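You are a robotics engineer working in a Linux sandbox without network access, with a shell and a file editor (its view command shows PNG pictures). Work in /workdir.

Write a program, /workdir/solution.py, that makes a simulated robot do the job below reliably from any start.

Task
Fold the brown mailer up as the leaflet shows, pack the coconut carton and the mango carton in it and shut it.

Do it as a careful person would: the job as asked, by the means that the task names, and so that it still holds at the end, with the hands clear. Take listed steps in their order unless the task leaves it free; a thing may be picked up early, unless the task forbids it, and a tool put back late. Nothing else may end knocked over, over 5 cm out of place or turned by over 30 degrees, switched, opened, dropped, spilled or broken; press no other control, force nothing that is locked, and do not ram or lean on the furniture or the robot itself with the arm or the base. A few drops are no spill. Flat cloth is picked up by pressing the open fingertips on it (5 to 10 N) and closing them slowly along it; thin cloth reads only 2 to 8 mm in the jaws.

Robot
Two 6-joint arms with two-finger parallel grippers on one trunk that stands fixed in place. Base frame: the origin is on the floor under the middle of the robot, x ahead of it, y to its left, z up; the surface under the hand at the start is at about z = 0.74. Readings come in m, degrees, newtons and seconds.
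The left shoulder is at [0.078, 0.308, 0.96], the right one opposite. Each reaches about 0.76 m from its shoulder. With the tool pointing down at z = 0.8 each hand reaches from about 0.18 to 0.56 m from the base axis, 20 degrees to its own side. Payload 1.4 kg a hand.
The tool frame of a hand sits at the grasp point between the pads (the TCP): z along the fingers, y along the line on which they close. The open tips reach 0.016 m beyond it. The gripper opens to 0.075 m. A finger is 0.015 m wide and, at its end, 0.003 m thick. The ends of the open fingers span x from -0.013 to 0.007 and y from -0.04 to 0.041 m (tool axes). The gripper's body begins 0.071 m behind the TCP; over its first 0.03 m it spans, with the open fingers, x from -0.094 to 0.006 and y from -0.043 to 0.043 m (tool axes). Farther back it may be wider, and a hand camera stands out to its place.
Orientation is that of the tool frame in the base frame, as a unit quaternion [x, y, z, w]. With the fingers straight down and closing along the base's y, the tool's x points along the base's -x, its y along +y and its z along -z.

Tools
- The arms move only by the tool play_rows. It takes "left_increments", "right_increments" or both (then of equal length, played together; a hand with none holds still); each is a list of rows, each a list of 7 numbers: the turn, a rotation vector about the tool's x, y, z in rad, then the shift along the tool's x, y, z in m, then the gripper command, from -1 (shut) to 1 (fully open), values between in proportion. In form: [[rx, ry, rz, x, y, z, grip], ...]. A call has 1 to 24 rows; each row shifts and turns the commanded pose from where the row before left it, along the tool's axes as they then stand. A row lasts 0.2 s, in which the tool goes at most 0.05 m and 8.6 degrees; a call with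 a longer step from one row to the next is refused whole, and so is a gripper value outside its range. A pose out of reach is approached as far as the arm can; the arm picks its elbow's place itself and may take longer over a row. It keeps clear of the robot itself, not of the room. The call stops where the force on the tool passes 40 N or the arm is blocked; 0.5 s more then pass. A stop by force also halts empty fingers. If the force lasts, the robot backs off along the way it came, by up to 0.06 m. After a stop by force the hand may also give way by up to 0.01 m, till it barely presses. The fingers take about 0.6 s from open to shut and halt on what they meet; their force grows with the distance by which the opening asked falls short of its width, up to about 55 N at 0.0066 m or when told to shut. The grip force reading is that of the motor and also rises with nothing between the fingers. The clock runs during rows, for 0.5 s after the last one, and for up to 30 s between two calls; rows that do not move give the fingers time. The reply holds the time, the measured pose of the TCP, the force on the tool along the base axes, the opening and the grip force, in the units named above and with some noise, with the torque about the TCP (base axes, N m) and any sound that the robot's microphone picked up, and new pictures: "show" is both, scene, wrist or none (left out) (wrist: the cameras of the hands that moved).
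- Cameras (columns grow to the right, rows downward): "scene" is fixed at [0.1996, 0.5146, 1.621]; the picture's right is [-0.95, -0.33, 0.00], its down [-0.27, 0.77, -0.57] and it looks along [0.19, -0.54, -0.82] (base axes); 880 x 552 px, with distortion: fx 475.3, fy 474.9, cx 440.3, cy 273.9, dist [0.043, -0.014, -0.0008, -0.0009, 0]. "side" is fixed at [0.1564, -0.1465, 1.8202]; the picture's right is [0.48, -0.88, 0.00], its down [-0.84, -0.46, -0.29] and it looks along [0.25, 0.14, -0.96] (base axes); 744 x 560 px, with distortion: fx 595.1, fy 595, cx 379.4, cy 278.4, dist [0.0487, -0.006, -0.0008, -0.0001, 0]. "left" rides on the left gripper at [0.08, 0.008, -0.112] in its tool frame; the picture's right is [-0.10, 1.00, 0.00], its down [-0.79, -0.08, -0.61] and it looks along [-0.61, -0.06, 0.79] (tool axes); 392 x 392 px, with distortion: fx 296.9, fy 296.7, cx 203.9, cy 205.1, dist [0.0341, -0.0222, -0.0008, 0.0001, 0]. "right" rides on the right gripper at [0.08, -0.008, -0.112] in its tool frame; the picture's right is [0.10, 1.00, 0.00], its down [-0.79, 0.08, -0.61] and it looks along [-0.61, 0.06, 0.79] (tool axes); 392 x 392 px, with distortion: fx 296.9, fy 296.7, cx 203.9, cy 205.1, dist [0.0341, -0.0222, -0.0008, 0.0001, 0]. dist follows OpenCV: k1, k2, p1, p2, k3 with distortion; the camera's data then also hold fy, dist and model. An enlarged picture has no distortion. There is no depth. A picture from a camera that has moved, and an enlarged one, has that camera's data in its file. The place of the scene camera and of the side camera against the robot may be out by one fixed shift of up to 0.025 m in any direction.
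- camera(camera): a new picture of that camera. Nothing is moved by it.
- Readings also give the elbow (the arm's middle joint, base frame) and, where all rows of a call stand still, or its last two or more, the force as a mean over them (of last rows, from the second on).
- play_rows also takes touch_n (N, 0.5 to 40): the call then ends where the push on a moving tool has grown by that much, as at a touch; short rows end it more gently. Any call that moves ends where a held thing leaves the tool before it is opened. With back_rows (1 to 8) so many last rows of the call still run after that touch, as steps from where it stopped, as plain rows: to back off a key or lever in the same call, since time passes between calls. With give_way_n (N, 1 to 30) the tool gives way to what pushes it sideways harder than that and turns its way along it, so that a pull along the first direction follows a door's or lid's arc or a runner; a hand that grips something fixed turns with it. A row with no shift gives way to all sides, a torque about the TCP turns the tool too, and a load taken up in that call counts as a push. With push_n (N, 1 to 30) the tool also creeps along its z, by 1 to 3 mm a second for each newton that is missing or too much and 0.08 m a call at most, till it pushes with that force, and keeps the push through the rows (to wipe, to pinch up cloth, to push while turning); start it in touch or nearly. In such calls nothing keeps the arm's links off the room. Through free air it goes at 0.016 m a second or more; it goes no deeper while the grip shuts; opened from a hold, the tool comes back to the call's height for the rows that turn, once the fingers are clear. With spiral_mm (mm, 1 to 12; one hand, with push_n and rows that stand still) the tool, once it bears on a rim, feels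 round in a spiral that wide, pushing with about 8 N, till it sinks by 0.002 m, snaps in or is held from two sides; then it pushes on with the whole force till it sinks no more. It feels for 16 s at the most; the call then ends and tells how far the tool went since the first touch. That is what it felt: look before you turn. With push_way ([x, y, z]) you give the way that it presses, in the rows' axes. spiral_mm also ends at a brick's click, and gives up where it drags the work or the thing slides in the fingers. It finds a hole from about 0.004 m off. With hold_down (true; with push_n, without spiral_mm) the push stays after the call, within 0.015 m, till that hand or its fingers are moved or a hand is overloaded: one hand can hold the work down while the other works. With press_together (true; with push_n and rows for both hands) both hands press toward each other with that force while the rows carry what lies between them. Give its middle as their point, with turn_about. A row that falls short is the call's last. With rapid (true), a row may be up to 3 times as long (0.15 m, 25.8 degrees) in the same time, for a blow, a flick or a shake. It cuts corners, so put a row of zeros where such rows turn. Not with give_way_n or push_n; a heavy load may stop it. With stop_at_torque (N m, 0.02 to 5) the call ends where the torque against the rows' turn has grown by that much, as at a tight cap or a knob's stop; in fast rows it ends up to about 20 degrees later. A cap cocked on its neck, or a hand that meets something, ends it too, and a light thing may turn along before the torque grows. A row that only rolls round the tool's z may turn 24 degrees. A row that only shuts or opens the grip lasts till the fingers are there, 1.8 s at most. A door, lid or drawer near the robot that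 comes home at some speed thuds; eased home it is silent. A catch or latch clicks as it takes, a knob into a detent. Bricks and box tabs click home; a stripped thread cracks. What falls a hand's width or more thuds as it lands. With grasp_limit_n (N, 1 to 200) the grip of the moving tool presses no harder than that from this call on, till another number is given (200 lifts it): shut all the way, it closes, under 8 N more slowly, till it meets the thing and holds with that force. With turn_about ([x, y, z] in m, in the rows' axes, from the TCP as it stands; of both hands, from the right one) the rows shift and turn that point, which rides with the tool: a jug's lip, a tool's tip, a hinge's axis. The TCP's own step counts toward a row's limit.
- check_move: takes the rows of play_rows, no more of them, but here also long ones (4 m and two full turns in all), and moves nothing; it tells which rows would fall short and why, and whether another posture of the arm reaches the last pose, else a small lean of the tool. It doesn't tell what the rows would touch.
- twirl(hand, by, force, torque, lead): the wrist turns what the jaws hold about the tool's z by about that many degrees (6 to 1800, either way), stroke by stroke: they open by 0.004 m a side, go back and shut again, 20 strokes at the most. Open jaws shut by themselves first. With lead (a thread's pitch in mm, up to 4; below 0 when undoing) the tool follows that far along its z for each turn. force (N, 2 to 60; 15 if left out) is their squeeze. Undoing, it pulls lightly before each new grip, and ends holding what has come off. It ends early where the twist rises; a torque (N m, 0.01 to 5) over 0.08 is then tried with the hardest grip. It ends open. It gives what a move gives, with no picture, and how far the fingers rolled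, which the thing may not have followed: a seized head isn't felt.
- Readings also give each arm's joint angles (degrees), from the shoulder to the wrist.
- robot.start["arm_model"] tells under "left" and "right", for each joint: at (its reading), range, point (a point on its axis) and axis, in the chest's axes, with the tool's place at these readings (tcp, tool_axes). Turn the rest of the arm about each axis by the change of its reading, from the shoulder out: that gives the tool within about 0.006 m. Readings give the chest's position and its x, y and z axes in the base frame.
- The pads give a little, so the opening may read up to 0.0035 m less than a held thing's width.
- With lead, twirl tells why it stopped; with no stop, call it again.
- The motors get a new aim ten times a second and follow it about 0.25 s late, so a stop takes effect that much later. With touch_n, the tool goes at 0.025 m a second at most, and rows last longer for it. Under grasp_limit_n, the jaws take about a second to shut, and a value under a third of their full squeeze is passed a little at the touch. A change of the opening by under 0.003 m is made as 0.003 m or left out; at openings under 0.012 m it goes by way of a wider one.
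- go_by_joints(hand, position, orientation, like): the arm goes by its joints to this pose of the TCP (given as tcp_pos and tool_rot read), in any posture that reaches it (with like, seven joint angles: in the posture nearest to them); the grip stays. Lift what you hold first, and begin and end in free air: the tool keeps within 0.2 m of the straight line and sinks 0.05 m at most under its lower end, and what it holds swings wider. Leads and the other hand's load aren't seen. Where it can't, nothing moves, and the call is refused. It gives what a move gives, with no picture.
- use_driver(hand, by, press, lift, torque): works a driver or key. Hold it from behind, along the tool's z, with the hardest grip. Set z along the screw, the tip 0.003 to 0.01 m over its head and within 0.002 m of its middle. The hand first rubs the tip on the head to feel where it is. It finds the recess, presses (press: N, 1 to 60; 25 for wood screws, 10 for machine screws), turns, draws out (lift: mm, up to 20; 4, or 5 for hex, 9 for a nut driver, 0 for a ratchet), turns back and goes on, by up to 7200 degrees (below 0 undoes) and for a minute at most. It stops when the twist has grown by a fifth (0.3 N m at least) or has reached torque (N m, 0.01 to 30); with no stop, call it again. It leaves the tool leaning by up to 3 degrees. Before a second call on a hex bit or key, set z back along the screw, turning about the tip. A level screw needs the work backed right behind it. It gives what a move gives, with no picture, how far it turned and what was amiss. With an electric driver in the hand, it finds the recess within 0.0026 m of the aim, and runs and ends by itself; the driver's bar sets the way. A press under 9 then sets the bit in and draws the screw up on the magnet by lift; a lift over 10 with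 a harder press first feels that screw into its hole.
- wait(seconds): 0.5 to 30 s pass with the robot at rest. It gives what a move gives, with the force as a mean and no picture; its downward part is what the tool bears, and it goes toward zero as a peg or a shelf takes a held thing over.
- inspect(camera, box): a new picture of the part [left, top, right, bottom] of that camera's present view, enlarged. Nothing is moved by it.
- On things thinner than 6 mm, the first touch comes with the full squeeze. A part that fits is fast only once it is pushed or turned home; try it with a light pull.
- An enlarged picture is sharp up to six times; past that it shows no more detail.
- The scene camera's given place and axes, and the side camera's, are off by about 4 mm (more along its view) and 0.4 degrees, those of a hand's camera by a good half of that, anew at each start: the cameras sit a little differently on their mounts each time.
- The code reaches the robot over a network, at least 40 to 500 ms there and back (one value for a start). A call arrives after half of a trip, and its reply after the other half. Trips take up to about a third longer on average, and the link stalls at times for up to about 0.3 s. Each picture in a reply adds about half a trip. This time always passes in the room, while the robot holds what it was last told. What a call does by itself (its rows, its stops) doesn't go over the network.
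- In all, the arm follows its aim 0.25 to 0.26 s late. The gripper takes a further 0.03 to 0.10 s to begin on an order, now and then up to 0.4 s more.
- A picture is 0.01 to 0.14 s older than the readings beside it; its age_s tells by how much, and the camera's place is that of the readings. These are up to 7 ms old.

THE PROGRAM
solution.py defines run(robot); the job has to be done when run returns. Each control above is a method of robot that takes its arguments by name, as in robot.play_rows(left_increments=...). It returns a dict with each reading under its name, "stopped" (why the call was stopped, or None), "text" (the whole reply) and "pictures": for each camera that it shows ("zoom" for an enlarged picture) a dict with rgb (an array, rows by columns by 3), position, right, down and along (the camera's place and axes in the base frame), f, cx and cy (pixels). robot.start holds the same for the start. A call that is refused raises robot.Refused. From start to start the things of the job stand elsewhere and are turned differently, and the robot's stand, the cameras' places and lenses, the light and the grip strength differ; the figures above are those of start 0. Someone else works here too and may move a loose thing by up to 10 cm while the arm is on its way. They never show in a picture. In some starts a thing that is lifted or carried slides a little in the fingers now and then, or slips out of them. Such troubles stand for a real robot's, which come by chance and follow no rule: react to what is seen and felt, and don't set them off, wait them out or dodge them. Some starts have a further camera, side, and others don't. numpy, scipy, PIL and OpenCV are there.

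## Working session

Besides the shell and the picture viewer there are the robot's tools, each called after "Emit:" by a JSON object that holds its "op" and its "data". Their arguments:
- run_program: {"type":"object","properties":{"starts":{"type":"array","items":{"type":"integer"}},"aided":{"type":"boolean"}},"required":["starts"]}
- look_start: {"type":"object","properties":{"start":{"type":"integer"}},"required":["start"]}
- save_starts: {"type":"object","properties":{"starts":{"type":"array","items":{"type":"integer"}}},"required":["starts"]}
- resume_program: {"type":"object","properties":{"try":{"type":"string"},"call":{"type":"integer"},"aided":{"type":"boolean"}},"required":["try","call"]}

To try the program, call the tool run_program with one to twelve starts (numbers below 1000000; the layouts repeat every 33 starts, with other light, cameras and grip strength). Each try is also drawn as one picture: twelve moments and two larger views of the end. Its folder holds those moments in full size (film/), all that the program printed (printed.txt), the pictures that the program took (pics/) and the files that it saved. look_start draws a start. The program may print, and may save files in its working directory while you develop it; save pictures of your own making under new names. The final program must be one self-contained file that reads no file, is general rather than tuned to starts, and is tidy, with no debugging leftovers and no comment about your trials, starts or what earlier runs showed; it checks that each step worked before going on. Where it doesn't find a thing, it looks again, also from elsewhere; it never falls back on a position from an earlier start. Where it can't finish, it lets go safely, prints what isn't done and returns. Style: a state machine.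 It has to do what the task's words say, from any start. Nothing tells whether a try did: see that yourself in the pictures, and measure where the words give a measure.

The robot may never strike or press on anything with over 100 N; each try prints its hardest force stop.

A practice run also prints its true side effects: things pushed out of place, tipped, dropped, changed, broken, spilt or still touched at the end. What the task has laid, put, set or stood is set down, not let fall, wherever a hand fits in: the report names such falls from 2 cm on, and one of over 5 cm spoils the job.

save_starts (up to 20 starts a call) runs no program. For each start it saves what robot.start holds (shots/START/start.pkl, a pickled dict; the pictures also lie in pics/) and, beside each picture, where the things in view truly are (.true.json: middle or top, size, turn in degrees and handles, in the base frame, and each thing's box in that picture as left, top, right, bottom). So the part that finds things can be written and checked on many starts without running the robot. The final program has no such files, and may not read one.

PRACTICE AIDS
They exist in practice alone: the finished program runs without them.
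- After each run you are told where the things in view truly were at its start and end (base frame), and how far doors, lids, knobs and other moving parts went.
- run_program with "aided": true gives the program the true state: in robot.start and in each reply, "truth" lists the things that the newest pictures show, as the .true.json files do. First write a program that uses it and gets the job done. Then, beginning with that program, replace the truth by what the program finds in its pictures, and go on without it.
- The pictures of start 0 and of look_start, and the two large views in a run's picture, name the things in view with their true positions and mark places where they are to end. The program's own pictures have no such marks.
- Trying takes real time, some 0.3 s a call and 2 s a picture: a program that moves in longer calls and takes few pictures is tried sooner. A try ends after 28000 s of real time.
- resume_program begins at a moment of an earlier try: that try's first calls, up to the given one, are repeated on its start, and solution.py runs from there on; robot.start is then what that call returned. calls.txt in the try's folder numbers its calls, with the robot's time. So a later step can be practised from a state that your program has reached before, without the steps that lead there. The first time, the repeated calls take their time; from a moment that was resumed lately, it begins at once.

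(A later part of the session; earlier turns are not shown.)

```bash
cd /workdir; cat src/b_see.py
```

```text
# ---------------------------------------------------------------- pictures

CARD = 2.6              # thickness of the board
# Edges of the right half of the flat blank against the table, counter-clockwise; then its slots.
BLANK_EDGES = (
    [(11, -120.3), (90.5, -120.3), (90.5, -118.5), (118, -116.5), (142.5, -102), (142.5, -64), (139, -60.4)],
    [(143, -58.4), (157.3, -58.4), (157.3, -54.5), (224.8, -51.2), (224.8, -41)],
    [(224.8, -19), (224.8, 19)],
    [(224.8, 41), (224.8, 51.2), (157.3, 54.5), (157.3, 58.4), (143, 58.4)],
    [(139, 60.4), (142.5, 64), (142.5, 102), (118, 116.5), (100, 117.8)],
    [(100, 128.5), (110, 136), (120, 146), (128, 157), (136, 170), (136, 205), (82, 224.5), (82, 230.5)],
    [(77, 232), (77, 266), (75, 275), (70, 282), (62, 286), (55, 287), (0, 287)],
    [(84.4, 18), (84.4, 42), (88.9, 42), (88.9, 18), (84.4, 18)],
    [(84.4, -42), (84.4, -18), (88.9, -18), (88.9, -42), (84.4, -42)],
)
# A finger's section: distance from its tip, reach of its slanted side, thickness.
FINGER_SHAPE = ((0, -5, 3), (8, -13, 4), (30, -36, 8), (42, -50, 14), (60, -76, 22), (68, -94, 25), (78, -94, 25))
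SCENE_SPREAD = np.array([0.007] * 3 + [15.0] * 3)     # of the scene camera's turn (rad) and shift


def edge_samples(lines, step):
    """Points along the lines and their mirror images, with outward normals."""
    points, normals = [], []
    for line in lines:
        for a, b in zip(np.array(line, float), np.array(line[1:], float)):
            count = int(np.linalg.norm(b - a) / step)
            du, dv = unit(b - a)
            for share in (np.arange(count) + 0.5) / max(count, 1):
                u, v = a + share * (b - a)
                points += [(u, v, CARD), (-u, v, CARD)]
                normals += [(dv, -du, 0), (-dv, -du, 0)]
    return np.array(points), np.array(normals)


BLANK_POINTS, BLANK_NORMALS = edge_samples(BLANK_EDGES, 4.0)


def hand_shape(gap):
    """Convex pieces of a gripper, from its fingertips in tool axes."""
    pieces = [[(x, sign * (gap / 2 + y), -back) for back, slant, thick in pair
               for x in (slant, 6.5) for y in (0, thick)]
              for sign in (1, -1) for pair in zip(FINGER_SHAPE, FINGER_SHAPE[1:])]
    pieces.append([(x, y, z) for x in (-94, 6) for y in (-46, 46) for z in (-117, -78)])
    return np.array(pieces, float)


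def arm_balls(side, tip, axes):
    """Balls (middle, radius) that cover an arm and its hand camera."""
    joints = [point for point, _ in posture(side, tip, axes)[0][:5]]
    chain = zip(joints, joints[1:] + [tip - 115 * axes[:, 2]], (65, 58, 52, 50, 52))
    balls = [(a + share * (b - a), radius) for a, b, radius in chain for share in np.linspace(0, 1, 9)]
    return balls + [(tip + axes @ [x, 0, -135], 34) for x in (30, 60, 90)]


class Camera:
    """A pinhole camera with distortion; the rows of axes are right, down and along."""

    def __init__(self, origin, axes, lens):
        self.origin, self.axes, self.lens = origin, axes, lens

    @classmethod
    def of(cls, picture):
        lens = (picture["f"], picture.get("fy", picture["f"]), picture["cx"], picture["cy"],
                *picture.get("dist", (0, 0, 0, 0, 0)))
        return cls(np.array(picture["position"]) * 1000 - TABLE,
                   np.array([picture["right"], picture["down"], picture["along"]]), lens)

    def moved(self, change, pivot):
        turn = rotation(change[:3])
        return Camera(pivot + turn @ (self.origin - pivot) + change[3:], self.axes @ turn.T, self.lens)

    def depth(self, points):
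        return (points - self.origin) @ self.axes[2]

    def project(self, points):
        fx, fy, cx, cy, k1, k2, p1, p2, k3 = self.lens
        seen = (points - self.origin) @ self.axes.T
        depth = np.maximum(seen[..., 2], 5.0)
        x, y = seen[..., 0] / depth, seen[..., 1] / depth
        r2 = np.minimum(x * x + y * y, 1.5)
        scale = 1 + r2 * (k1 + r2 * (k2 + r2 * k3))
        return np.stack([fx * (x * scale + 3 * p2 * x * x + 2 * p1 * x * y + p2 * y * y) + cx,
                         fy * (y * scale + 3 * p1 * y * y + 2 * p2 * x * y + p1 * x * x) + cy], axis=-1)


class View:
    """A picture, its camera, and where the robot hides the scene in it."""

    def __init__(self, picture):
        self.rgb = np.asarray(picture["rgb"])
        self.camera = Camera.of(picture)
        self.log = np.log(cv2.GaussianBlur(self.rgb.astype(np.float32), (0, 0), 1.0) + 4)
        red, green, blue = np.moveaxis(self.log, 2, 0)
        self.likeness = {"mailer": 3 * green - red - blue, "coconut": blue - red, "mango": red - blue + (green - blue) / 2}
        self.cardness, self.light = self.likeness["mailer"], (red + green) / 2
        self.hidden = np.zeros(self.rgb.shape[:2], np.uint8)

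    def hide(self, pieces, margin):
        mask = np.zeros_like(self.hidden)
        for piece in pieces:
            outline = np.clip(self.camera.project(piece), -5000, 5000).astype(np.int32)
            cv2.fillConvexPoly(mask, cv2.convexHull(outline), 1)
        self.hidden |= cv2.dilate(mask, np.ones((2 * margin + 1,) * 2, np.uint8))

    def hide_balls(self, balls):
        for middle, radius in balls:
            depth, distance = self.camera.depth(middle), np.linalg.norm(middle - self.camera.origin)
            if depth > 0.5 * distance:
                size = self.camera.lens[0] * radius * distance / depth ** 2
                cv2.circle(self.hidden, tuple(self.camera.project(middle).astype(int).tolist()), int(size), 1, -1)

    def sample(self, image, pixels):
        return map_coordinates(image, [pixels[..., 1], pixels[..., 0]], order=1, mode="nearest")

    def clear(self, pixels):
        return map_coordinates(self.hidden, [pixels[..., 1], pixels[..., 0]], order=0, cval=1) == 0


def across_edges(camera, points, normals):
    """Pixels of edge points on the table, and the outward directions across the edges there."""
    pixels = camera.project(points)
    along = camera.project(points + np.cross(UP, normals)) - pixels
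    across = along[:, ::-1] * [1, -1] / np.linalg.norm(along, axis=1, keepdims=True)
    outward = np.sign(((camera.project(points + normals) - pixels) * across).sum(axis=1))
    return pixels, across * outward[:, None]


def peak(profiles):
    """Place (in samples, between them too) and height of each row's maximum."""
    index = profiles[:, 1:-1].argmax(axis=1) + 1
    before, top, after = (profiles[np.arange(len(index)), index + k] for k in (-1, 0, 1))
    return index + np.clip((after - before) / np.maximum(4 * top - 2 * before - 2 * after, 1e-6), -1, 1), top


def fit_outline(view, frame, pivot, start, spread, windows):
    """The change of the camera's pose that lays the flat blank's outline on its picture.

    Returns the change, its information matrix, and how many of how many edge points agree."""
    points, normals = frame.world(BLANK_POINTS), BLANK_NORMALS @ frame.axes.T
    change = np.array(start, float)
    for window in windows:
        camera = view.camera.moved(change, pivot)
        pixels, across = across_edges(camera, points, normals)
        seen = view.clear(pixels) & (camera.depth(points) > 50)
        if seen.sum() < 20:
            return change, np.zeros((6, 6)), 0, 1
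        pixels, across = pixels[seen], across[seen]
        offsets = np.arange(-window - 2, window + 2.1, 0.5)
        grid = pixels[:, None] + offsets[:, None] * across[:, None]
        values, clear = view.sample(view.cardness, grid), view.clear(grid)
        place, height = peak((values[:, :-4] - values[:, 4:]) * (clear[:, :-4] & clear[:, 4:]))
        found = height > 0.08
        edges = (pixels + (offsets[2] + place[:, None] / 2) * across)[found]
        used, across = points[seen][found], across[found]

        def misfit(x):
            off = ((view.camera.moved(x, pivot).project(used) - edges) * across).sum(axis=1)
            return np.r_[off, (x - start) / spread * window / 4]

        fit = least_squares(misfit, change, loss="cauchy", f_scale=window / 6, x_scale=spread)
        change = fit.x
    return change, fit.jac.T @ fit.jac * 2, int((np.abs(fit.fun[:-6]) < 1.2).sum()), int(seen.sum())


def coarse_turn(view, frame, change, pivot, reach):
    """Adds to a camera's change the pan and tilt, of up to reach pixels, that best match the outline."""
    camera = view.camera.moved(change, pivot)
    points = frame.world(BLANK_POINTS)
    pixels, across = across_edges(camera, points, BLANK_NORMALS @ frame.axes.T)
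    ahead = camera.depth(points) > 50
    steps = np.arange(-reach, reach + 1, 3)
    slides = np.stack(np.meshgrid(steps, steps), axis=-1).reshape(-1, 1, 2)
    inner, outer = pixels[ahead] - 5 * across[ahead] + slides, pixels[ahead] + 5 * across[ahead] + slides
    contrast = np.clip(view.sample(view.cardness, inner) - view.sample(view.cardness, outer), -0.3, 0.3)
    right, down = slides[(contrast * view.clear(inner) * view.clear(outer)).sum(axis=1).argmax(), 0]
    turn = (camera.axes[0] * down - camera.axes[1] * right) / camera.lens[0]
    return change + np.r_[turn, np.cross(turn, pivot - camera.origin)]


class Calibration:
    """Both arms' error models and the flat blank's place, from hand-camera pictures of the blank."""

    def __init__(self, arms, frame):
        self.arms, self.first, self.frame = arms, frame, frame
        self.size = len(ARM_SPREAD)
        self.normal = np.diag(1 / np.r_[ARM_SPREAD, ARM_SPREAD, 0.05, 20, 20] ** 2)
        self.pull, self.values = np.zeros((2, 2 * self.size + 3))
        self.pictures = {}

    def add(self, arm, view, place):
        """Takes in one picture; tells whether the blank was recognised in it."""
        tip, axes = arm.reading()
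        terms = np.zeros((6, len(self.values)))
        first = self.size * self.arms.index(arm)
        terms[:, first:first + self.size] = error_terms(arm.side, tip, axes)
        terms[:, -3] = -np.r_[UP, np.cross(UP, tip - self.first.origin)]
        terms[3:5, -2:] = -np.eye(2)
        expected = terms @ self.values
        spread = np.array([0.06] * 3 + [10.0] * 3)
        for start in (expected, coarse_turn(view, self.first, expected, tip, 72)):
            change, information, agree, seen = fit_outline(view, self.first, tip, start, spread,
                                                           (24, 18, 13, 9, 6, 4, 3, 3))
            if agree > max(50, 0.75 * seen):
                break
        else:
            return False
        weight = np.linalg.inv(np.linalg.inv(information) + np.diag([0.0035 ** 2] * 3 + [0.6 ** 2] * 3))
        self.pictures[arm.name, place] = terms, change, information
        self.normal += terms.T @ weight @ terms
        self.pull += terms.T @ weight @ change
        self.values = np.linalg.solve(self.normal, self.pull)
        for k, each in enumerate(self.arms):
            each.model = self.values[k * self.size:(k + 1) * self.size]
        yaw, x, y = self.values[-3:]
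        self.frame = self.first.moved(x, y, np.degrees(yaw))
        return True

    def trims(self):
        """For each arm and place, the change of the camera's pose there that the model leaves over."""
        doubt = np.diag([0.006 ** -2] * 3 + [1.5 ** -2] * 3)
        return {key: np.linalg.solve(information + doubt, information @ (change - terms @ self.values))
                for key, (terms, change, information) in self.pictures.items()}


# ---------------------------------------------------------------- things made of flat panels

def whole(half):
    return half + [(-u, v) for u, v in half[::-1]]


EAR_OUTLINE = [(89.5, 60.4), (139, 60.4), (142.5, 64), (142.5, 102), (118, 116.5), (89.5, 118.5)]
# The mailer's panels as they lie in the blank: parent, place of the crease, outline.
MIDDLE_PANELS = {
    "floor": (None, 0.0, whole([(93.2, -56.5), (93.2, 56.5)])),
    "front": ("floor", -56.5, whole([(90.5, -120.3), (90.5, -56.5)])),
    "back": ("floor", 56.5, whole([(90.5, 56.5), (90.5, 119.4)])),
    "lid": ("back", 119.4, whole([(82.5, 119.4), (82.5, 229.8)])),
    "tuck": ("lid", 229.1, whole([(77, 229.1), (77, 266), (75, 275), (70, 282), (62, 286), (55, 287)])),
}
SIDE_PANELS = {
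    "outer": ("floor", 93.2, [(93.2, -58.4), (157.3, -58.4), (157.3, 58.4), (93.2, 58.4)]),
    "rim": ("outer", 156.3, [(156.3, -54.5), (163, -54.3), (163, 54.3), (156.3, 54.5)]),
    "inner": ("rim", 163.0, [(163, -54.3), (224.8, -51.2), (224.8, 51.2), (163, 54.3)]),
    "front ear": ("front", 89.5, [(u, -v) for u, v in EAR_OUTLINE]),
    "back ear": ("back", 89.5, EAR_OUTLINE),
    "wing": ("lid", 82.0, [(82, 122), (100, 128.5), (110, 136), (120, 146), (128, 157), (136, 170), (136, 205),
                           (82, 224.5)]),
}
CREASE_RANGE = {"front": (0, 112), "back": (0, 112), "lid": (-45, 97), "tuck": (-12, 130), "outer": (0, 97), "rim": (0, 97),
                "inner": (-12, 115), "front ear": (-60, 140), "back ear": (-15, 140), "wing": (-15, 130)}


class Shape:
    """Convex panels, each with an outline in its own plane."""

    def __init__(self, name, outlines, thickness):
        self.name, self.thickness = name, thickness
        self.sides, samples = [], []
        for index, outline in enumerate(outlines):
            corners = np.array(outline, float)
            runs = np.roll(corners, -1, axis=0) - corners
            normals = runs[:, ::-1] * [1, -1] / np.linalg.norm(runs, axis=1, keepdims=True)
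            normals *= np.sign(normals[0] @ (corners[0] - corners.mean(axis=0)))
            self.sides.append((normals, (normals * corners).sum(axis=1)))
            for corner, run, normal in zip(corners, runs, normals):
                count = int(np.linalg.norm(run) / 4)
                samples += [(index, *(corner + run * (k + 0.5) / count), 0, *normal, 0) for k in range(count)]
        samples = np.array(samples)
        self.owner, self.points, self.normals = samples[:, 0].astype(int), samples[:, 1:4], samples[:, 4:]

    def places(self, frame, angles):
        """Each panel's axes and origin in the world."""
        axes, origins = (np.array(each) for each in zip(*self.layout(angles)))
        return frame.axes @ axes, frame.world(origins)

    def rim(self, frame, angles=None, owner=None, local=None):
        """The world's points that lie so on these panels; if none are given, all along the panels' edges."""
        owner, local = (self.owner, self.points) if owner is None else (owner, local)
        axes, origins = self.places(frame, angles or {})
        return origins[owner] + np.einsum("nij,nj->ni", axes[owner], local)

    def pieces(self, frame, angles=None):
        points = self.rim(frame, angles)
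        return [points[self.owner == index] for index in range(len(self.sides))]

    def hits(self, places, eye, points):
        """Where the ray to each point first meets a panel, as a share of the way there; and which panel."""
        shares = np.full((len(self.sides), len(points)), np.inf)
        for index, ((normals, offsets), axes, origin) in enumerate(zip(self.sides, *places)):
            start, rays = (eye - origin) @ axes, (points - eye) @ axes
            share = -start[2] / np.where(np.abs(rays[:, 2]) < 1e-6, 1e-6, rays[:, 2])
            inside = ((start[:2] + share[:, None] * rays[:, :2]) @ normals.T < offsets + 0.5).all(axis=1) & (share > 0)
            shares[index, inside] = share[inside]
        return shares.min(axis=0), shares.argmin(axis=0)

    def edges(self, frame, angles, eye):
        """The edge points seen from an eye that have something else behind them, or lie at the foot of a wall."""
        places = self.places(frame, angles)
        axes, origins = places[0][self.owner], places[1][self.owner]
        points = origins + np.einsum("nij,nj->ni", axes, self.points)
        normals, faces = np.einsum("nij,nj->ni", axes, self.normals), axes[:, :, 2]
        distance = np.linalg.norm(points - eye, axis=1)
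        facing = ((eye - points) * faces).sum(axis=1) / distance
        outward = np.cross(points - eye, np.cross(faces, normals))
        length = np.linalg.norm(outward, axis=1)
        outward *= (np.sign((outward * normals).sum(axis=1)) / (length + 1e-9))[:, None]
        lift = np.sign((outward * faces).sum(axis=1)) * self.thickness / 2
        lift[(points[:, 2] < self.thickness) & (faces[:, 2] > 0.99)] = self.thickness / 2
        front, _ = self.hits(places, eye, points + lift[:, None] * faces)
        behind, other = self.hits(places, eye, points + lift[:, None] * faces + 3 * outward)
        gap = (behind - 1) * distance
        apart = gap > 3 + 5 / np.maximum(np.abs(facing), 0.1)
        foot = ~apart & (np.abs(places[0][other, 2, 2]) > np.abs(faces[:, 2]) + 0.5) & (np.abs(facing) > 0.1)
        local = self.points + np.where(foot[:, None], (np.sign(facing)[:, None] * UP - self.normals) * self.thickness / 2,
                                       lift[:, None] * UP)
        seen = ((front - 1) * distance > -5) & (apart | foot) & (length > 0.3 * distance)
        return Edges(self.owner[seen], local[seen], (origins + np.einsum("nij,nj->ni", axes, local))[seen], outward[seen],
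                     np.isinf(gap[seen]))


class Edges(NamedTuple):
    """Edge points: their panel, place on it and in the world, outward way, and whether the room is behind."""
    owner: np.ndarray
    local: np.ndarray
    points: np.ndarray
    outward: np.ndarray
    free: np.ndarray


class Mailer(Shape):
    """Its creases are named by their flap and its side: 1 right, -1 left, 0 middle."""
    contrast, shading = 0.3, 3.0

    def __init__(self):
        self.panels = {(name, 0): panel for name, panel in MIDDLE_PANELS.items()}
        self.panels.update({(name, side): (parent, side * crease, [(side * u, v) for u, v in outline])
                            for side in (1, -1) for name, (parent, crease, outline) in SIDE_PANELS.items()})
        super().__init__("mailer", [outline for _, _, outline in self.panels.values()], CARD)

    def layout(self, angles):
        places = {}
        for (name, side), (parent, crease, _) in self.panels.items():
            axes, origin = places.get((parent, side)) or places.get((parent, 0), (np.eye(3), CARD / 2 * UP))
            angle = angles.get((name, side), 0.0) * np.sign(crease)
            c, s = cosd(angle), sind(angle)
            turn = np.array([[c, 0, -s], [0, 1, 0], [s, 0, c]] if side else [[1, 0, 0], [0, c, -s], [0, s, c]])
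            point = crease * np.eye(3)[0 if side else 1]
            places[name, side] = axes @ turn, origin + axes @ (point - turn @ point)
        return places.values()


class Carton(Shape):
    SIZE = np.array([108.0, 46.0, 21.0])
    contrast, shading = 0.9, 0.0

    def __init__(self, name):
        self.faces, outlines = [], []
        for order in ((0, 1, 2), (1, 2, 0), (2, 0, 1)):
            (a, b, c), axes = self.SIZE[list(order)] / 2, np.eye(3)[:, order]
            for sign in (1, -1):
                self.faces.append((axes, sign * c * axes[:, 2] + self.SIZE[2] / 2 * UP))
                outlines.append(whole([(a, -b), (a, b)]))
        super().__init__(name, outlines, 0.0)

    def layout(self, angles):
        return self.faces


MAILER = Mailer()
CARTONS = {name: Carton(name) for name in ("coconut", "mango")}


def search(view, shape, angles, frame, reach, turns, cell=4.0):
    """The frame, within a reach and turns of this one, at which a thing's outline best shows; and how well."""
    eye, steps = view.camera.origin, int(reach / cell)
    half = steps + int(480 / cell)
    spots = frame.origin + cell * np.stack([*np.mgrid[-half:half + 1, -half:half + 1], np.zeros((2 * half + 1,) * 2)], -1)
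    pixels = view.camera.project(spots)
    top = view.sample(view.likeness[shape.name], pixels).astype(np.float32)
    top[~view.clear(pixels) | (view.camera.depth(spots) < 50)] = np.nan
    best = (-np.inf, frame)
    for turn in turns:
        edges = shape.edges(frame.moved(0, 0, turn), angles, eye)
        every = np.flatnonzero(edges.free & (edges.points[:, 2] < 0.5 * eye[2]))
        every = every[::len(every) // 120 + 1]
        cells = []
        for offset in (-1.3 * cell, 1.3 * cell):
            rays = edges.points[every] + offset * edges.outward[every] - eye
            ground = eye - rays * (eye[2] - frame.z) / rays[:, 2:] - frame.origin
            cells.append(np.clip(np.rint(ground[:, :2] / cell).astype(int) + half - steps, 0, 2 * (half - steps)))
        score = np.zeros((2 * steps + 1,) * 2)
        for (a, b), (c, d) in zip(*cells):
            step = top[a:a + len(score), b:b + len(score)] - top[c:c + len(score), d:d + len(score)]
            score += np.nan_to_num(np.clip(step / shape.contrast, -1, 1)) / len(every)
        x, y = cell * (np.array(np.unravel_index(score.argmax(), score.shape)) - steps)
        best = max(best, (score.max(), frame.moved(x, y, turn)), key=lambda each: each[0])
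    return best[::-1]


def match(view, shape, edges, window):
    """For edge points in plain view: their index, the nearby pixel that shows an edge, the way across, and its strength."""
    camera = view.camera
    pixels = camera.project(edges.points)
    seen = np.flatnonzero(view.clear(pixels) & (camera.depth(edges.points) > 50) & (edges.free | (shape.shading > 0)))
    pixels, points, outward = pixels[seen], edges.points[seen], edges.outward[seen]
    along = camera.project(points + np.cross(points - camera.origin, outward) / 300) - pixels
    across = along[:, ::-1] * [1, -1] / (np.linalg.norm(along, axis=1, keepdims=True) + 1e-9)
    across *= np.sign(((camera.project(points + outward) - pixels) * across).sum(axis=1))[:, None]
    offsets = np.arange(-window - 2, window + 2.1, 0.5)
    grid = pixels[:, None] + offsets[:, None] * across[:, None]
    hue, light, clear = view.sample(view.likeness[shape.name], grid), view.sample(view.light, grid), view.clear(grid)
    steps = np.maximum((hue[:, :-4] - hue[:, 4:]) * edges.free[seen, None] / shape.contrast,
                       np.abs(light[:, :-4] - light[:, 4:]) * shape.shading)
    place, height = peak(steps * (clear[:, :-4] & clear[:, 4:]))
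    return seen, pixels + (offsets[2] + place[:, None] / 2) * across, across, height


def support(views, shape, frame, angles):
    """How much more the pictures speak for a thing's edges than against them; each spot of a picture counts once."""
    total = 0.0
    for view in views:
        _, pixels, _, strength = match(view, shape, shape.edges(frame, angles, view.camera.origin), 1.5)
        crowd = cKDTree(pixels).query_ball_point(pixels, 6.0, return_length=True)
        total += (3 * (np.minimum(strength, 0.6) - 0.3) / np.maximum(crowd, 3)).sum()
    return total


def fit(views, shape, frame, angles, doubt, windows, loose=(), share=0.5):
    """Moves a thing and its loose creases till its edges lie on those in the pictures.

    Tells the frame, the angles and the share of edges that agree; a share of its outline should be in view."""
    spread = np.array([doubt, doubt, doubt / 2] + [5.0] * len(loose))
    values, agree = np.zeros(len(spread)), 0.0

    def state(x):
        return frame.moved(*x[:3]), {**angles, **{key: angles.get(key, 0.0) + by for key, by in zip(loose, x[3:])}}

    for window in windows:
        found, count = [], 0
        for view in views:
            edges = shape.edges(*state(values), view.camera.origin)
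            seen, pixels, across, strength = match(view, shape, edges, window)
            good, count = strength > 0.25, count + max(len(seen), share * edges.free.sum())
            found.append((view.camera, edges.owner[seen[good]], edges.local[seen[good]], pixels[good], across[good]))
        if sum(len(each[1]) for each in found) < 12:
            return frame, angles, 0.0

        def misfit(x):
            off = [((camera.project(shape.rim(*state(x), owner, local)) - pixels) * across).sum(axis=1)
                   for camera, owner, local, pixels, across in found]
            return np.concatenate(off + [x / spread * window / 4])

        result = least_squares(misfit, values, loss="cauchy", f_scale=window / 4, x_scale=spread, xtol=1e-3, ftol=1e-3)
        values, agree = result.x, (np.abs(result.fun[:-len(spread)]) < 2.0).sum() / count
    return *state(values), agree


def read_mailer(views, frame, angles, moved):
    """The mailer's frame and angles, near those expected save for the creases just moved; and the share of edges that agree."""
    frame, angles, _ = fit(views, MAILER, frame, angles, 6.0, (12, 8, 5, 3))
    for key in moved + moved[:-1]:
        expected = angles.get(key, 0.0)
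        angles = max(({**angles, key: angle} for angle in np.arange(*CREASE_RANGE[key[0]], 3.0)),
                     key=lambda each: support(views, MAILER, frame, each) - 0.03 * abs(each[key] - expected))
    return fit(views, MAILER, frame, angles, 4.0, (6, 4, 3, 3), moved, 0.2)


def find(view, shape, angles, frame, reach, turn):
    """Looks for a thing within a reach and a turn of a frame; tells its frame and the share of edges that agree."""
    step = 10 if isinstance(shape, Carton) else 5
    frame, _ = search(view, shape, angles, frame, reach, np.arange(-turn, turn + 1, step), 5.0)
    frame, _ = search(view, shape, angles, frame, 16, np.linspace(-step, step, 7), 2.5)
    return fit([view], shape, frame, angles, 6.0, (6, 4, 3))[::2]


class Table:
    """What the scene picture shows of the table's top: its near edge, its margins, and what stands at its back."""
    CELL = 5.0

    def __init__(self, view):
        x, y = np.mgrid[150:950:self.CELL, -650:650:self.CELL]
        cells = np.stack([x, y, 0 * x], axis=-1)
        pixels = view.camera.project(cells)
        red, green, blue = (view.sample(view.log[..., k], pixels) for k in range(3))
        seen = view.clear(pixels)
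        wood = seen & (x > 320) & (x < 620) & (np.abs(y) < 440)
        grey = red - green < 0.6 * np.median((red - green)[wood])
        yellow = 2 * green - red - blue > np.median((2 * green - red - blue)[wood]) + 0.065
        other = cv2.morphologyEx((seen & (grey | yellow)).astype(np.uint8), cv2.MORPH_OPEN, np.ones((3, 3))) > 0
        middle = np.abs(y) < 400
        beyond = (other & middle).sum(axis=1) > 0.5 * (seen & middle).sum(axis=1)
        self.near = x[beyond & (x[:, 0] < 400), 0].max(initial=150.0) + self.CELL
        self.bounds = cKDTree(np.r_[cells[other], cells[-1]][:, :2])
        self.stand = cKDTree(np.r_[cells[other & middle & (x > 520)], cells[-1]][:, :2])

    def margin(self, points):
        return self.bounds.query(points[..., :2])[0].min()

    def room(self, points):
        return self.stand.query(points[..., :2])[0].min()

    def depth(self, y, width):
        """How far ahead the table is free in a lane."""
        return self.stand.data[np.abs(self.stand.data[:, 1] - y) < width / 2, 0].min()
```

```bash
cd /workdir; cat src/c_fold.py src/d_bench.py
```

```text
# ---------------------------------------------------------------- the mailer's creases

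HINGE_Z = CARD / 2
WALL_V, WALL = 56.5, 63.5           # creases of the front and back wall; their height
EAR_U, EAR = 89.5, 53.0             # creases of the ears; their length
SIDE_U, SIDE = 93.2, 63.1           # creases of the outer side walls; their height
RIM, INNER = 6.7, 62.0              # width of a side wall's top; height of the inner wall
LID, TUCK = 109.7, 58.0             # lengths of the lid and its tuck flap
WING_U, WING = 82.0, 54.0           # creases of the lid's wings; their width
RIGHT, BACK = np.eye(3)[:2]


class Crease:
    """A fold line: a point on it, the way its flap lies at 0 degrees, and the way it rises."""

    def __init__(self, point, out, rise):
        self.point, self.out, self.rise = (np.array(each, float) for each in (point, out, rise))

    def along(self, angle):
        return self.out * cosd(angle) + self.rise * sind(angle)

    def at(self, radius, angle, behind=0.0):
        """A point so far out on the flap, and so far behind its middle plane."""
        return self.point + radius * self.along(angle) - behind * self.along(angle + 90)

    def beside(self, angle, radius, u):
        """The crease of a flap on this one's side edge."""
        return Crease([u, *self.at(radius, angle)[1:]], RIGHT, self.along(angle + 90))

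    def astride(self, angle, camera):
        """Tool axes that point down this flap, with the camera toward one end of the crease."""
        z, x = -self.along(angle), np.cross(self.out, self.rise)
        x = x * np.sign(x @ camera)
        return np.stack([x, np.cross(z, x), z], axis=1)


FRONT_WALL = Crease([0, -WALL_V, HINGE_Z], -BACK, UP)
BACK_WALL = Crease([0, WALL_V, HINGE_Z], BACK, UP)
OUTER_WALL = Crease([SIDE_U, 0, HINGE_Z], RIGHT, UP)
LID_HINGE = Crease(BACK_WALL.at(62.9, 90), UP, -BACK)


def inner_wall(outer, rim, v):
    """The inner wall's crease, with the outer wall at one angle and its top at another to it."""
    point = OUTER_WALL.at(SIDE, outer) + RIM * OUTER_WALL.along(outer + rim)
    return Crease(point + v * BACK, RIGHT, UP)


def tuck_flap(lid, u):
    """The tuck flap's crease, with the lid so far from upright."""
    return Crease(LID_HINGE.at(LID, lid) + u * RIGHT, UP, -BACK)


def arc(first, last, step=8.0):
    return np.linspace(first, last, int(abs(last - first) / step) + 2)


class Hand:
    """An arm in the mailer's frame, mirrored so that u grows toward that arm's own side."""

    def __init__(self, arm, box):
        self.arm, self.box = arm, box
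        self.mirror = np.array([arm.side, 1.0, 1.0])

    def vector(self, direction):
        return self.box.axes @ (self.mirror * direction)

    def pose(self, point, axes, opening=0.0, finger=None, force=None):
        """The pose with the fingertips at a point; with finger, only the one on that side."""
        x, z = self.vector(axes[:, 0]), self.vector(axes[:, 2])
        y = np.cross(z, x)
        tip = self.box.world(self.mirror * point)
        if finger is not None:
            tip = tip - y * np.sign(y @ self.vector(finger)) * opening / 2
        pose = self.arm.clear_of_slab(Pose(tip, np.stack([x, y, z], axis=1), opening))
        return pose if force is None else self.arm.exerting(pose, self.vector(force))

    def place(self, finger=None):
        """Where the fingertips are; with finger, only the one on that side."""
        tip, axes = self.arm.pose()[:2]
        if finger is not None:
            tip = tip + axes[:, 1] * np.sign(axes[:, 1] @ self.vector(finger)) * self.arm.gap() / 2
        return self.mirror * self.box.local(tip)

    def axes(self):
        x, _, z = (self.mirror[:, None] * (self.box.axes.T @ self.arm.target().axes)).T
        return np.stack([x, np.cross(z, x), z], axis=1)

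    def go(self, point, axes, opening=0.0, finger=None, step=30.0, rest=0):
        return self.arm.swing(self.pose(point, axes, opening, finger), step, rest)

    def look_from(self, place):
        self.arm.swing(self.arm.within_reach(self.pose(place[:3], attitude(*place[3:]), OPEN)), 30, 2)

    def arrive(self, way, within=1.5):
        """Goes to the first pose in free air, then exactly to the last."""
        self.arm.swing(way[0])
        self.arm.learn()
        self.arm.follow(way[1:], step=20, rest=1)
        self.arm.settle(within)

    def come_down(self, point, axes, opening=0.0, finger=None, over=95.0):
        self.arrive([self.pose([*point[:2], z], axes, opening, finger) for z in (max(over, point[2]), point[2])])

    def rise(self, to=100.0):
        self.arm.shift(UP * max(0.0, to - self.place()[2]))

    def feel(self, point, axes, opening=0.0, finger=None):
        """Sets a fingertip down on what lies flat at a point; tells at what height that is."""
        with suppress(Blocked):
            self.go(np.array(point) - 5 * UP, axes, opening, finger, step=4, rest=2)
        return self.place(finger)[2]

    def press(self, u, v, axes, force=23.0):
        """Holds the mailer's floor down with the closed fingertips."""
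        self.come_down([u, v, 14], axes)
        level = self.feel([u, v, CARD], axes)
        self.arm.follow([self.pose([u, v, level], axes, force=-0.8 * force * UP)], step=4)
        self.arm.hold_down(force)

    def peel(self, crease, length, axes, push, height, opening=32.0):
        """Bends a flap up off the table by the friction of one finger's pad, pressed against its edge."""
        way = [(length + 3, 0), (length - 15, 0)]
        way += [(np.sqrt(length ** 2 - lift ** 2) - push, lift) for lift in (1, 3, 5, 7, *np.arange(9, height + 1, 3))]
        for beyond, depth in ((7, 1.5), (11, 3.5), (11, 0.5)):
            self.come_down(crease.at(length + beyond, 0, -10), axes, opening, crease.out, over=40)
            level = self.feel(crease.at(length + beyond, 0, HINGE_Z), axes, opening, crease.out) - HINGE_Z - depth
            poses = [self.pose(crease.at(radius, 0, -level - lift), axes, opening, crease.out) for radius, lift in way]
            self.arm.follow(poses, step=4, rest=4)
            if (self.arm.pose().tip - poses[-1].tip) @ self.vector(crease.out) > 7:
                return

    def scoop(self, crease, length, angle, camera, opening=32.0):
        """Gets one finger under a flap that stands a little open, and swings it up between the jaws."""
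        axes = crease.astride(min(angle, 52), camera)
        self.go(crease.at(length + 14, 0, -18), self.axes(), opening, crease.out, step=12)
        self.come_down(crease.at(length + 8, 0, -10), axes, opening, crease.out, over=12)
        level = self.feel(crease.at(length + 8, 0, 0), axes, opening, crease.out) - HINGE_Z
        way = [self.pose(crease.at(radius, 0, -level - lift), axes, opening, crease.out)
               for radius, lift in ((length + 4, 1.5), (length - 12, 1.5))]
        way += [self.pose(crease.at(length - 14, a, 1), crease.astride(max(a, 52), camera), opening, crease.out)
                for a in arc(10, angle)]
        self.arm.follow(way, step=6)


# ---------------------------------------------------------------- the work place

# Places (u, v, z) and attitudes from which each hand's camera looks at the flat blank.
HIGH_LOOKS = ((110, 0, 150, 270, 0, 0), (60, -70, 110, 0, 12, 270), (130, 0, 110, 315, 30, 330), (20, 10, 120, 280, 0, 0))
LOW_LOOKS = ((30, -90, 70, 0, 12, 270), (40, -10, 70, 0, 15, 270), (100, -50, 60, 0, 45, 0), (130, 85, 60, 270, 12, 0),
             (90, 30, 70, 270, 40, 275), (215, 0, 60, 270, 12, 0), (130, 0, 80, 270, 60, 345), (80, 0, 70, 270, 25, 270),
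             (20, 30, 80, 315, 0, 0))
# Those from which it looks at the flaps while the walls are folded, and at the box that they make.
FLAP_LOOKS = ((140, -70, 140, 305, 0, 0), (170, -20, 150, 5, 0, 0))
BOX_LOOKS = ((200, -30, 170, 350, 30, 0), (160, -60, 150, 310, 25, 330))
HUB = np.array([0.0, 50.0, 0.0])    # middle of the smallest circle round the blank
# Spots, clear of edges and creases, by which a fingertip can slide the blank.
DRAG_SPOTS = np.array([(side * u, v, 0) for side in (1, -1) for u, v in (
    (196, 24), (196, -24), (125, 30), (125, -30), (114, 88), (114, -88), (106, 182), (45, 256), (55, 200), (55, 148),
    (55, 88), (55, 0), (55, -88))], float)
# Ways to take a carton: lean of the hand along it, tilt across it, skew against it.
PLAIN_GRASPS = [(lean, 0, 0) for lean in (0, 12, 24, 36)]
ANY_GRASPS = [(lean, tilt, skew) for lean in (0, 12, 24, 34, 42, -12, -24) for tilt in (0, 7, -7, 14, -14)
              for skew in (0, 15, -15, 28, -28)]


def grasp_axes(camera, lean, tilt):
    return spin(heading(camera), tilt) @ attitude(camera, lean, camera)


def drag_pose(arm, tip):
    """The closed fingertips at a point; a hand that leant any further would jam when it is pushed along."""
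    x, y, _ = shoulder_of(arm.side) - tip
    return Pose(tip, attitude(180, np.interp(np.hypot(x, y), (420, 470), (0, 7)), np.degrees(np.arctan2(y, x))))


def distance(points, others):
    return cKDTree(others[:, :2]).query(points[:, :2])[0].min()


class Load(NamedTuple):
    """The carton that an arm holds, and the pose in which it was taken."""
    name: str
    arm: Arm
    taken: Pose


class Bench:
    """The robot and what it knows of the table: finds things, and lays them out for the work."""

    def __init__(self, robot):
        self.link = Link(robot)
        self.arms = [Arm(self.link, "left"), Arm(self.link, "right")]
        self.scene = self.table = self.box = self.station = self.load = None
        self.angles, self.cartons, self.trims = {}, {}, {}

    def hands(self, side=1):
        """The hand of that side, and the other."""
        left, right = (Hand(arm, self.box) for arm in self.arms)
        return (right, left) if side > 0 else (left, right)

    def aside(self, arm, azimuth=100.0):
        """Swings an arm out to its side, where it hides nothing."""
        out = -arm.side * azimuth
        pose = Pose(shoulder_of(arm.side) + 260 * heading(out), attitude(out + 180), OPEN)
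        if np.linalg.norm(arm.target().tip - pose.tip) > 30:
            self.lift(arm)
            arm.swing(pose, 45)

    def lift(self, arm, height=90.0):
        if arm.target().tip[2] < height - 10:
            arm.follow([arm.within_reach(arm.target().moved((height - arm.target().tip[2]) * UP))])

    def view(self, camera, trim=0.0):
        view = View(self.link.call("camera", camera=camera)["pictures"][camera])
        for arm in self.arms:
            if arm.name == camera:
                tip, axes = arm.reading()
                view.hide(tip + hand_shape(arm.gap()) @ axes.T, 9)
                view.camera = view.camera.moved(error_terms(arm.side, tip, axes) @ arm.model + trim, tip)
        if camera == "scene" and self.scene:
            view.camera = self.scene
        for arm in self.arms:
            if arm.name != camera:
                tip, axes = arm.pose()[:2]
                view.hide_balls(arm_balls(arm.side, tip, axes))
                view.hide(tip + hand_shape(arm.gap()) @ axes.T, 8)
        return view

    def overview(self):
        for arm in self.arms:
            self.aside(arm)
        return self.view("scene")

    def spot_blank(self, view):
        """Where the scene picture shows the flat blank, and the camera's change that suits it there."""
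        frame, _ = find(view, MAILER, {}, Frame(440, 0, 0), 280, 180)
        change, _, agree, seen = fit_outline(view, frame, frame.origin, np.zeros(6), SCENE_SPREAD, (8, 6, 4, 3))
        if agree < max(100, 0.7 * seen):
            raise Failed("the flat mailer isn't to be seen")
        return frame.moved(-change[3], -change[4], -np.degrees(change[2])), change[5]

    def calibrate(self, looks):
        """Learns the errors of both arms and of the scene camera from pictures of the flat blank."""
        before, _ = self.spot_blank(self.overview())
        calibration = Calibration(self.arms, before)
        stand = before if self.station else Frame(np.clip(before.x, 378, 430), np.clip(before.y, -70, 70), -90)
        for arm in self.arms:
            hand, taken = Hand(arm, stand), 0
            for place in looks:
                hand.look_from(place)
                taken += calibration.add(arm, self.raw_view(arm), place)
            self.aside(arm)
            if taken < 0.6 * len(looks):
                raise Failed(f"the {arm.name} hand's camera doesn't show the flat mailer")
        view = self.view("scene")
        after, height = self.spot_blank(view)
        if np.linalg.norm(after.origin - before.origin) > 4 or abs(wrap(after.yaw - before.yaw)) > 1:
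            raise Failed("the mailer has been moved")
        self.box, self.trims = calibration.frame, calibration.trims()
        change = np.r_[0, 0, np.radians(wrap(self.box.yaw - after.yaw)), self.box.origin - after.origin + height * UP]
        change = fit_outline(view, self.box, after.origin, change, SCENE_SPREAD, (6, 4, 3))[0]
        self.scene = view.camera = view.camera.moved(change, after.origin)
        return view

    def raw_view(self, arm):
        view = View(self.link.call("camera", camera=arm.name)["pictures"][arm.name])
        tip, axes = arm.reading()
        view.hide(tip + hand_shape(arm.gap()) @ axes.T, 9)
        return view

    def spot_carton(self, name, view, around=((480, 300), (480, -300)), reach=330):
        frame, agree = max((find(view, CARTONS[name], {}, Frame(x, y, 0), reach, 90) for x, y in around),
                           key=lambda each: each[1])
        if agree > 0.66:
            self.cartons[name] = frame
        return agree > 0.66

    def look_for_carton(self, name, arm, x, y):
        """Looks at a place on the table with a hand's camera."""
        spot = np.array([x, y, 0.0])
        out = unit((spot - shoulder_of(arm.side)) * [1, 1, 0])
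        self.aside(self.hands(-arm.side)[0].arm)
        self.lift(arm)
        arm.swing(arm.within_reach(Pose(spot - 70 * out + 100 * UP, attitude(np.degrees(np.arctan2(-out[1], -out[0]))), OPEN)), rest=2)
        return self.spot_carton(name, self.view(arm.name), [(x, y)], 150)

    def seek_carton(self, name):
        places = ((arm, x, -arm.side * y) for x, y in ((440, 400), (580, 400), (380, 230), (560, 230)) for arm in self.arms)
        if not (self.spot_carton(name, self.overview()) or any(self.look_for_carton(name, *place) for place in places)):
            raise Failed(f"the {name} carton isn't to be seen")

    def survey(self):
        """Finds the things, and the place where both hands reach the mailer best and the table has room for it."""
        view = self.calibrate(HIGH_LOOKS)
        view.hide(MAILER.pieces(self.box), 6)
        for name, shape in CARTONS.items():
            if not self.spot_carton(name, view):
                self.seek_carton(name)
            view.hide(shape.pieces(self.cartons[name]), 6)
        self.table = Table(view)
        self.station = Frame(np.clip(min(max(378, self.table.near + 95), self.table.depth(0, 160) - 294), 355, 402), 0, -90)

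    def grasp_of(self, carton, grasps):
        """The best of these ways to take a carton across its width: room, arm, pose, lean and tilt."""
        best = (-np.inf,)
        for lean, tilt, skew in sorted(grasps, key=lambda grasp: np.abs(grasp) @ [1, 3, 2]):
            for arm in self.arms:
                for camera in (carton.yaw + skew, carton.yaw + skew + 180):
                    pose = Pose(carton.origin + (8 + 0.5 * abs(tilt)) * UP, grasp_axes(camera, lean, tilt), OPEN)
                    room = min(arm.room(pose), arm.room(pose.moved(45 * UP)),
                               self.table.room(pose.tip + HAND_CORNERS @ pose.axes.T), carton.y * -arm.side + 40)
                    best = max(best, (room, arm, pose, lean, tilt), key=lambda each: each[0])
            if best[0] > 10:
                break
        return best

    def take(self, name, grasps):
        """Looks at a carton from close by and grips it; tells how the hand leans and tilts."""
        carton = self.cartons[name]
        if not self.look_for_carton(name, self.hands(-np.sign(carton.y))[0].arm, carton.x, carton.y):
            self.seek_carton(name)
        for _ in range(3):
            carton = self.cartons[name]
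            room, arm, pose, lean, tilt = self.grasp_of(carton, grasps)
            if room < 1:
                raise Failed(f"the {name} carton is out of reach")
            self.aside(self.hands(-arm.side)[0].arm)
            self.lift(arm, 55)
            arm.swing(pose.moved(45 * UP), 25)
            arm.learn()
            arm.follow([pose.moved(26 * UP)], step=15, rest=1)
            arm.settle(2.0)
            if fit([self.view(arm.name)], CARTONS[name], carton, {}, 2.0, (8, 5, 3), share=0.0)[2] > 0.45:
                break
            self.lift(arm)
            self.seek_carton(name)
        arm.follow([pose], step=8, rest=1)
        arm.settle(3.0)
        arm.grip(0, 8, grasp_limit_n=10)
        self.load = Load(name, arm, pose)
        self.check_load()
        return lean, tilt

    def check_load(self):
        name, arm, _ = self.load
        if not 38 < arm.gap() < 54:
            self.load = None
            raise Failed(f"the {name} carton isn't in the hand")

    def carry(self, pose, step=20.0):
        self.load.arm.swing(pose, step)
        self.check_load()

    def set_down(self, pose, opening=OPEN):
        """Lowers the carton from over its place till it rests there, and lets go of it."""
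        arm = self.load.arm
        arm.learn()
        self.carry(pose.moved(28 * UP), 15)
        arm.settle(2.0)
        self.carry(pose.moved(10 * UP), 8)
        self.carry(pose.moved(-4 * UP), 4)
        arm.grip(opening, grasp_limit_n=200)
        self.load = None

    def free_room(self, carton, swept):
        """How far a carton lies from the blank's way and from where the hands will work."""
        outline = CARTONS["mango"].rim(carton)
        return min(distance(outline, swept) - 20, np.linalg.norm(outline - self.station.origin, axis=1).min() - 300,
                   np.linalg.norm(outline - self.turning_place(), axis=1).min() - 265)

    def put_aside(self, name, swept):
        lean, tilt = self.take(name, ANY_GRASPS)
        _, arm, taken = self.load
        others = [CARTONS[other].rim(frame) for other, frame in self.cartons.items() if other != name]

        def pose_at(spot):
            return Pose(spot.origin + taken.tip[2] * UP, grasp_axes(spot.yaw, lean, tilt))

        def merit(spot):
            outline = CARTONS[name].rim(spot)
            room = min(self.free_room(spot, swept), self.table.margin(outline) - 15, 2 * arm.room(pose_at(spot)),
                       *(distance(outline, other) - 50 for other in others))
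            return min(room, 25) - np.hypot(spot.x - 460, abs(spot.y) - 380) / 20

        spot = max((Frame(x, -arm.side * y, 180 + arm.side * yaw) for x in range(340, 581, 40)
                    for y in range(350, 501, 30) for yaw in (0, -30, 30)), key=merit)
        self.carry(taken._replace(opening=0).moved(38 * UP), 12)
        self.carry(pose_at(spot).moved(38 * UP))
        self.set_down(pose_at(spot))
        self.cartons[name] = spot
        arm.shift(45 * UP, step=15)

    def turning_place(self):
        """Where the blank's hub can be while it is turned, with all of the blank on the table if that may be."""
        hubs = [np.array([x, self.station.y, 0]) for x in range(400, 501, 5)]
        return min(hubs, key=lambda hub: abs(hub[0] - max(430, self.table.near + 215))
                   + 5 * max(0.0, 262 - self.table.room(hub[None])))

    def slide(self, goal, share, turn):
        """The frames in which the blank's hub goes a share of the way to a goal while it turns."""
        hub, frames = self.box.world(HUB), []
        for done in np.linspace(0, 1, 13):
            yaw = self.box.yaw + done * turn
            middle = hub + (goal - hub) * share * min(1, done * (1 + abs(turn) / 70))
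            frames.append(Frame(*(middle - spin(UP, yaw) @ HUB)[:2], yaw))
        return frames

    def plan_drag(self):
        """The frames of the longest next slide toward the station, and the spot for each hand that takes part."""
        turn = wrap(self.station.yaw - self.box.yaw)
        goal = self.station.world(HUB) if abs(turn) < 30 else self.turning_place()
        way = np.linalg.norm(goal - self.box.world(HUB))
        slides = [(share, part * np.clip(turn, -70, 70)) for share in (1, 0.6, 0.3) for part in (1, 0.75, 0.5, 0.25, 0)]
        for share, part in sorted(slides, key=lambda each: -each[0] * way - 2 * abs(each[1])):
            frames = self.slide(goal, share, part)
            paths = np.array([frame.world(DRAG_SPOTS) for frame in frames])
            left, right = (np.minimum(paths[..., 0] - max(self.table.near + 18, 283), 492 - np.linalg.norm(
                (paths - shoulder_of(arm.side))[..., :2], axis=-1)).min(axis=0) for arm in self.arms)
            apart = (paths[:, :, None, 1] - paths[:, None, :, 1]).min(axis=0) - 195
            room = np.minimum(np.minimum.outer(left, right), apart)
            if room.max() > 0:
                merit = np.where(room > 0, np.minimum(room, 30) + apart / 10, 0)
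                return frames, dict(zip(self.arms, DRAG_SPOTS[list(np.unravel_index(merit.argmax(), merit.shape))]))
        arm, frames = self.hands(-np.sign(self.box.world(HUB)[1]))[0].arm, self.slide(goal, 0.6, 0)
        if min(arm.room(drag_pose(arm, frame.world(HUB))) for frame in frames) < 3:
            raise Failed("the mailer is out of reach")
        return frames, {arm: HUB - 12 * BACK}

    def drag(self, frames, spots, force=10.0):
        """Slides the flat blank through the frames with each hand's fingertips pressed on a spot of it."""
        ways = {}
        for arm, spot in spots.items():
            poses = [drag_pose(arm, frame.world(spot) + CARD * UP) for frame in frames]
            arm.swing(poses[0].moved(55 * UP))
            arm.learn()
            arm.follow([poses[0].moved(20 * UP)], rest=1)
            arm.learn(5.0)
            pulls = [arm.exerting(pose, force * (0.6 * unit(pose.tip - last.tip + 1e-6) - 0.8 * UP))
                     for last, pose in zip(poses, poses[1:])]
            ways[arm] = [arm.exerting(poses[0], -0.8 * force * UP)] * 6 + pulls + pulls[-1:] * 2
            ways[arm] += [arm.exerting(poses[-1], -0.8 * force * UP)]
        self.link.play({arm: arm.rows([way[0]._replace(strain=np.zeros(6))], 0, 3) for arm, way in ways.items()})
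        steady = {arm: arm.steady for arm in ways}
        with suppress(Blocked):
            if not self.link.play({arm: arm.rows(way, 0, 1) for arm, way in ways.items()}, push_n=force):
                for arm in ways:
                    arm.stay_on_line(arm.aim, arm.sent, -UP, force / STIFFNESS)
        for arm in ways:
            arm.steady = steady[arm]
        self.link.play({arm: arm.rows([arm.target().moved(50 * UP)], 0, 4) for arm in ways})

    def in_place(self):
        x, y, _ = self.box.origin - self.station.origin
        return -5 < x < 8 and abs(y) < 15 and abs(wrap(self.box.yaw - self.station.yaw)) < 3

    def lay_out(self):
        """Brings the blank to the station, with the cartons out of the way."""
        for _ in range(16):
            view = self.overview()
            self.box, _ = self.spot_blank(view)
            for name in CARTONS:
                self.spot_carton(name, view)
            frames, spots = ([self.box], None) if self.in_place() else self.plan_drag()
            swept = np.concatenate([MAILER.rim(frame) for frame in frames])
            in_way = [name for name, carton in self.cartons.items()
                      if self.free_room(carton, swept) < 0 or self.grasp_of(carton, PLAIN_GRASPS)[0] < 6]
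            if in_way:
                self.put_aside(in_way[0], swept)
            elif spots:
                self.drag(frames, spots)
            else:
                return
        raise Failed("the mailer can't be brought into place")

    def angle(self, name, side=0):
        return self.angles.get((name, side), 0.0)

    def look(self, side, moved):
        """A hand's camera tells where the mailer is, and how the creases stand that were meant to come to these angles."""
        hand, views = self.hands(side)[0], []
        for place in BOX_LOOKS if self.angle("inner", -1) > 75 else FLAP_LOOKS:
            hand.look_from(place)
            views.append(self.view(hand.arm.name, self.trims.get((hand.arm.name, place), 0.0)))
        expected = {**self.angles, **moved}
        frame, angles, agree = read_mailer(views, self.box, expected, list(moved))
        for view in views:
            for guess in (expected, self.angles):
                if agree < 0.55:
                    other = read_mailer(views, find(view, MAILER, guess, self.box, 120, 30)[0], guess, list(moved))
                    frame, angles, agree = max((frame, angles, agree), other, key=lambda each: each[2])
        if agree < 0.45:
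            raise Failed("the mailer isn't to be seen where it was")
        shift = np.linalg.norm(frame.origin - self.box.origin)
        self.box, self.angles = frame, angles
        if shift > 25:
            self.look(side, {key: angles[key] for key in moved})
```

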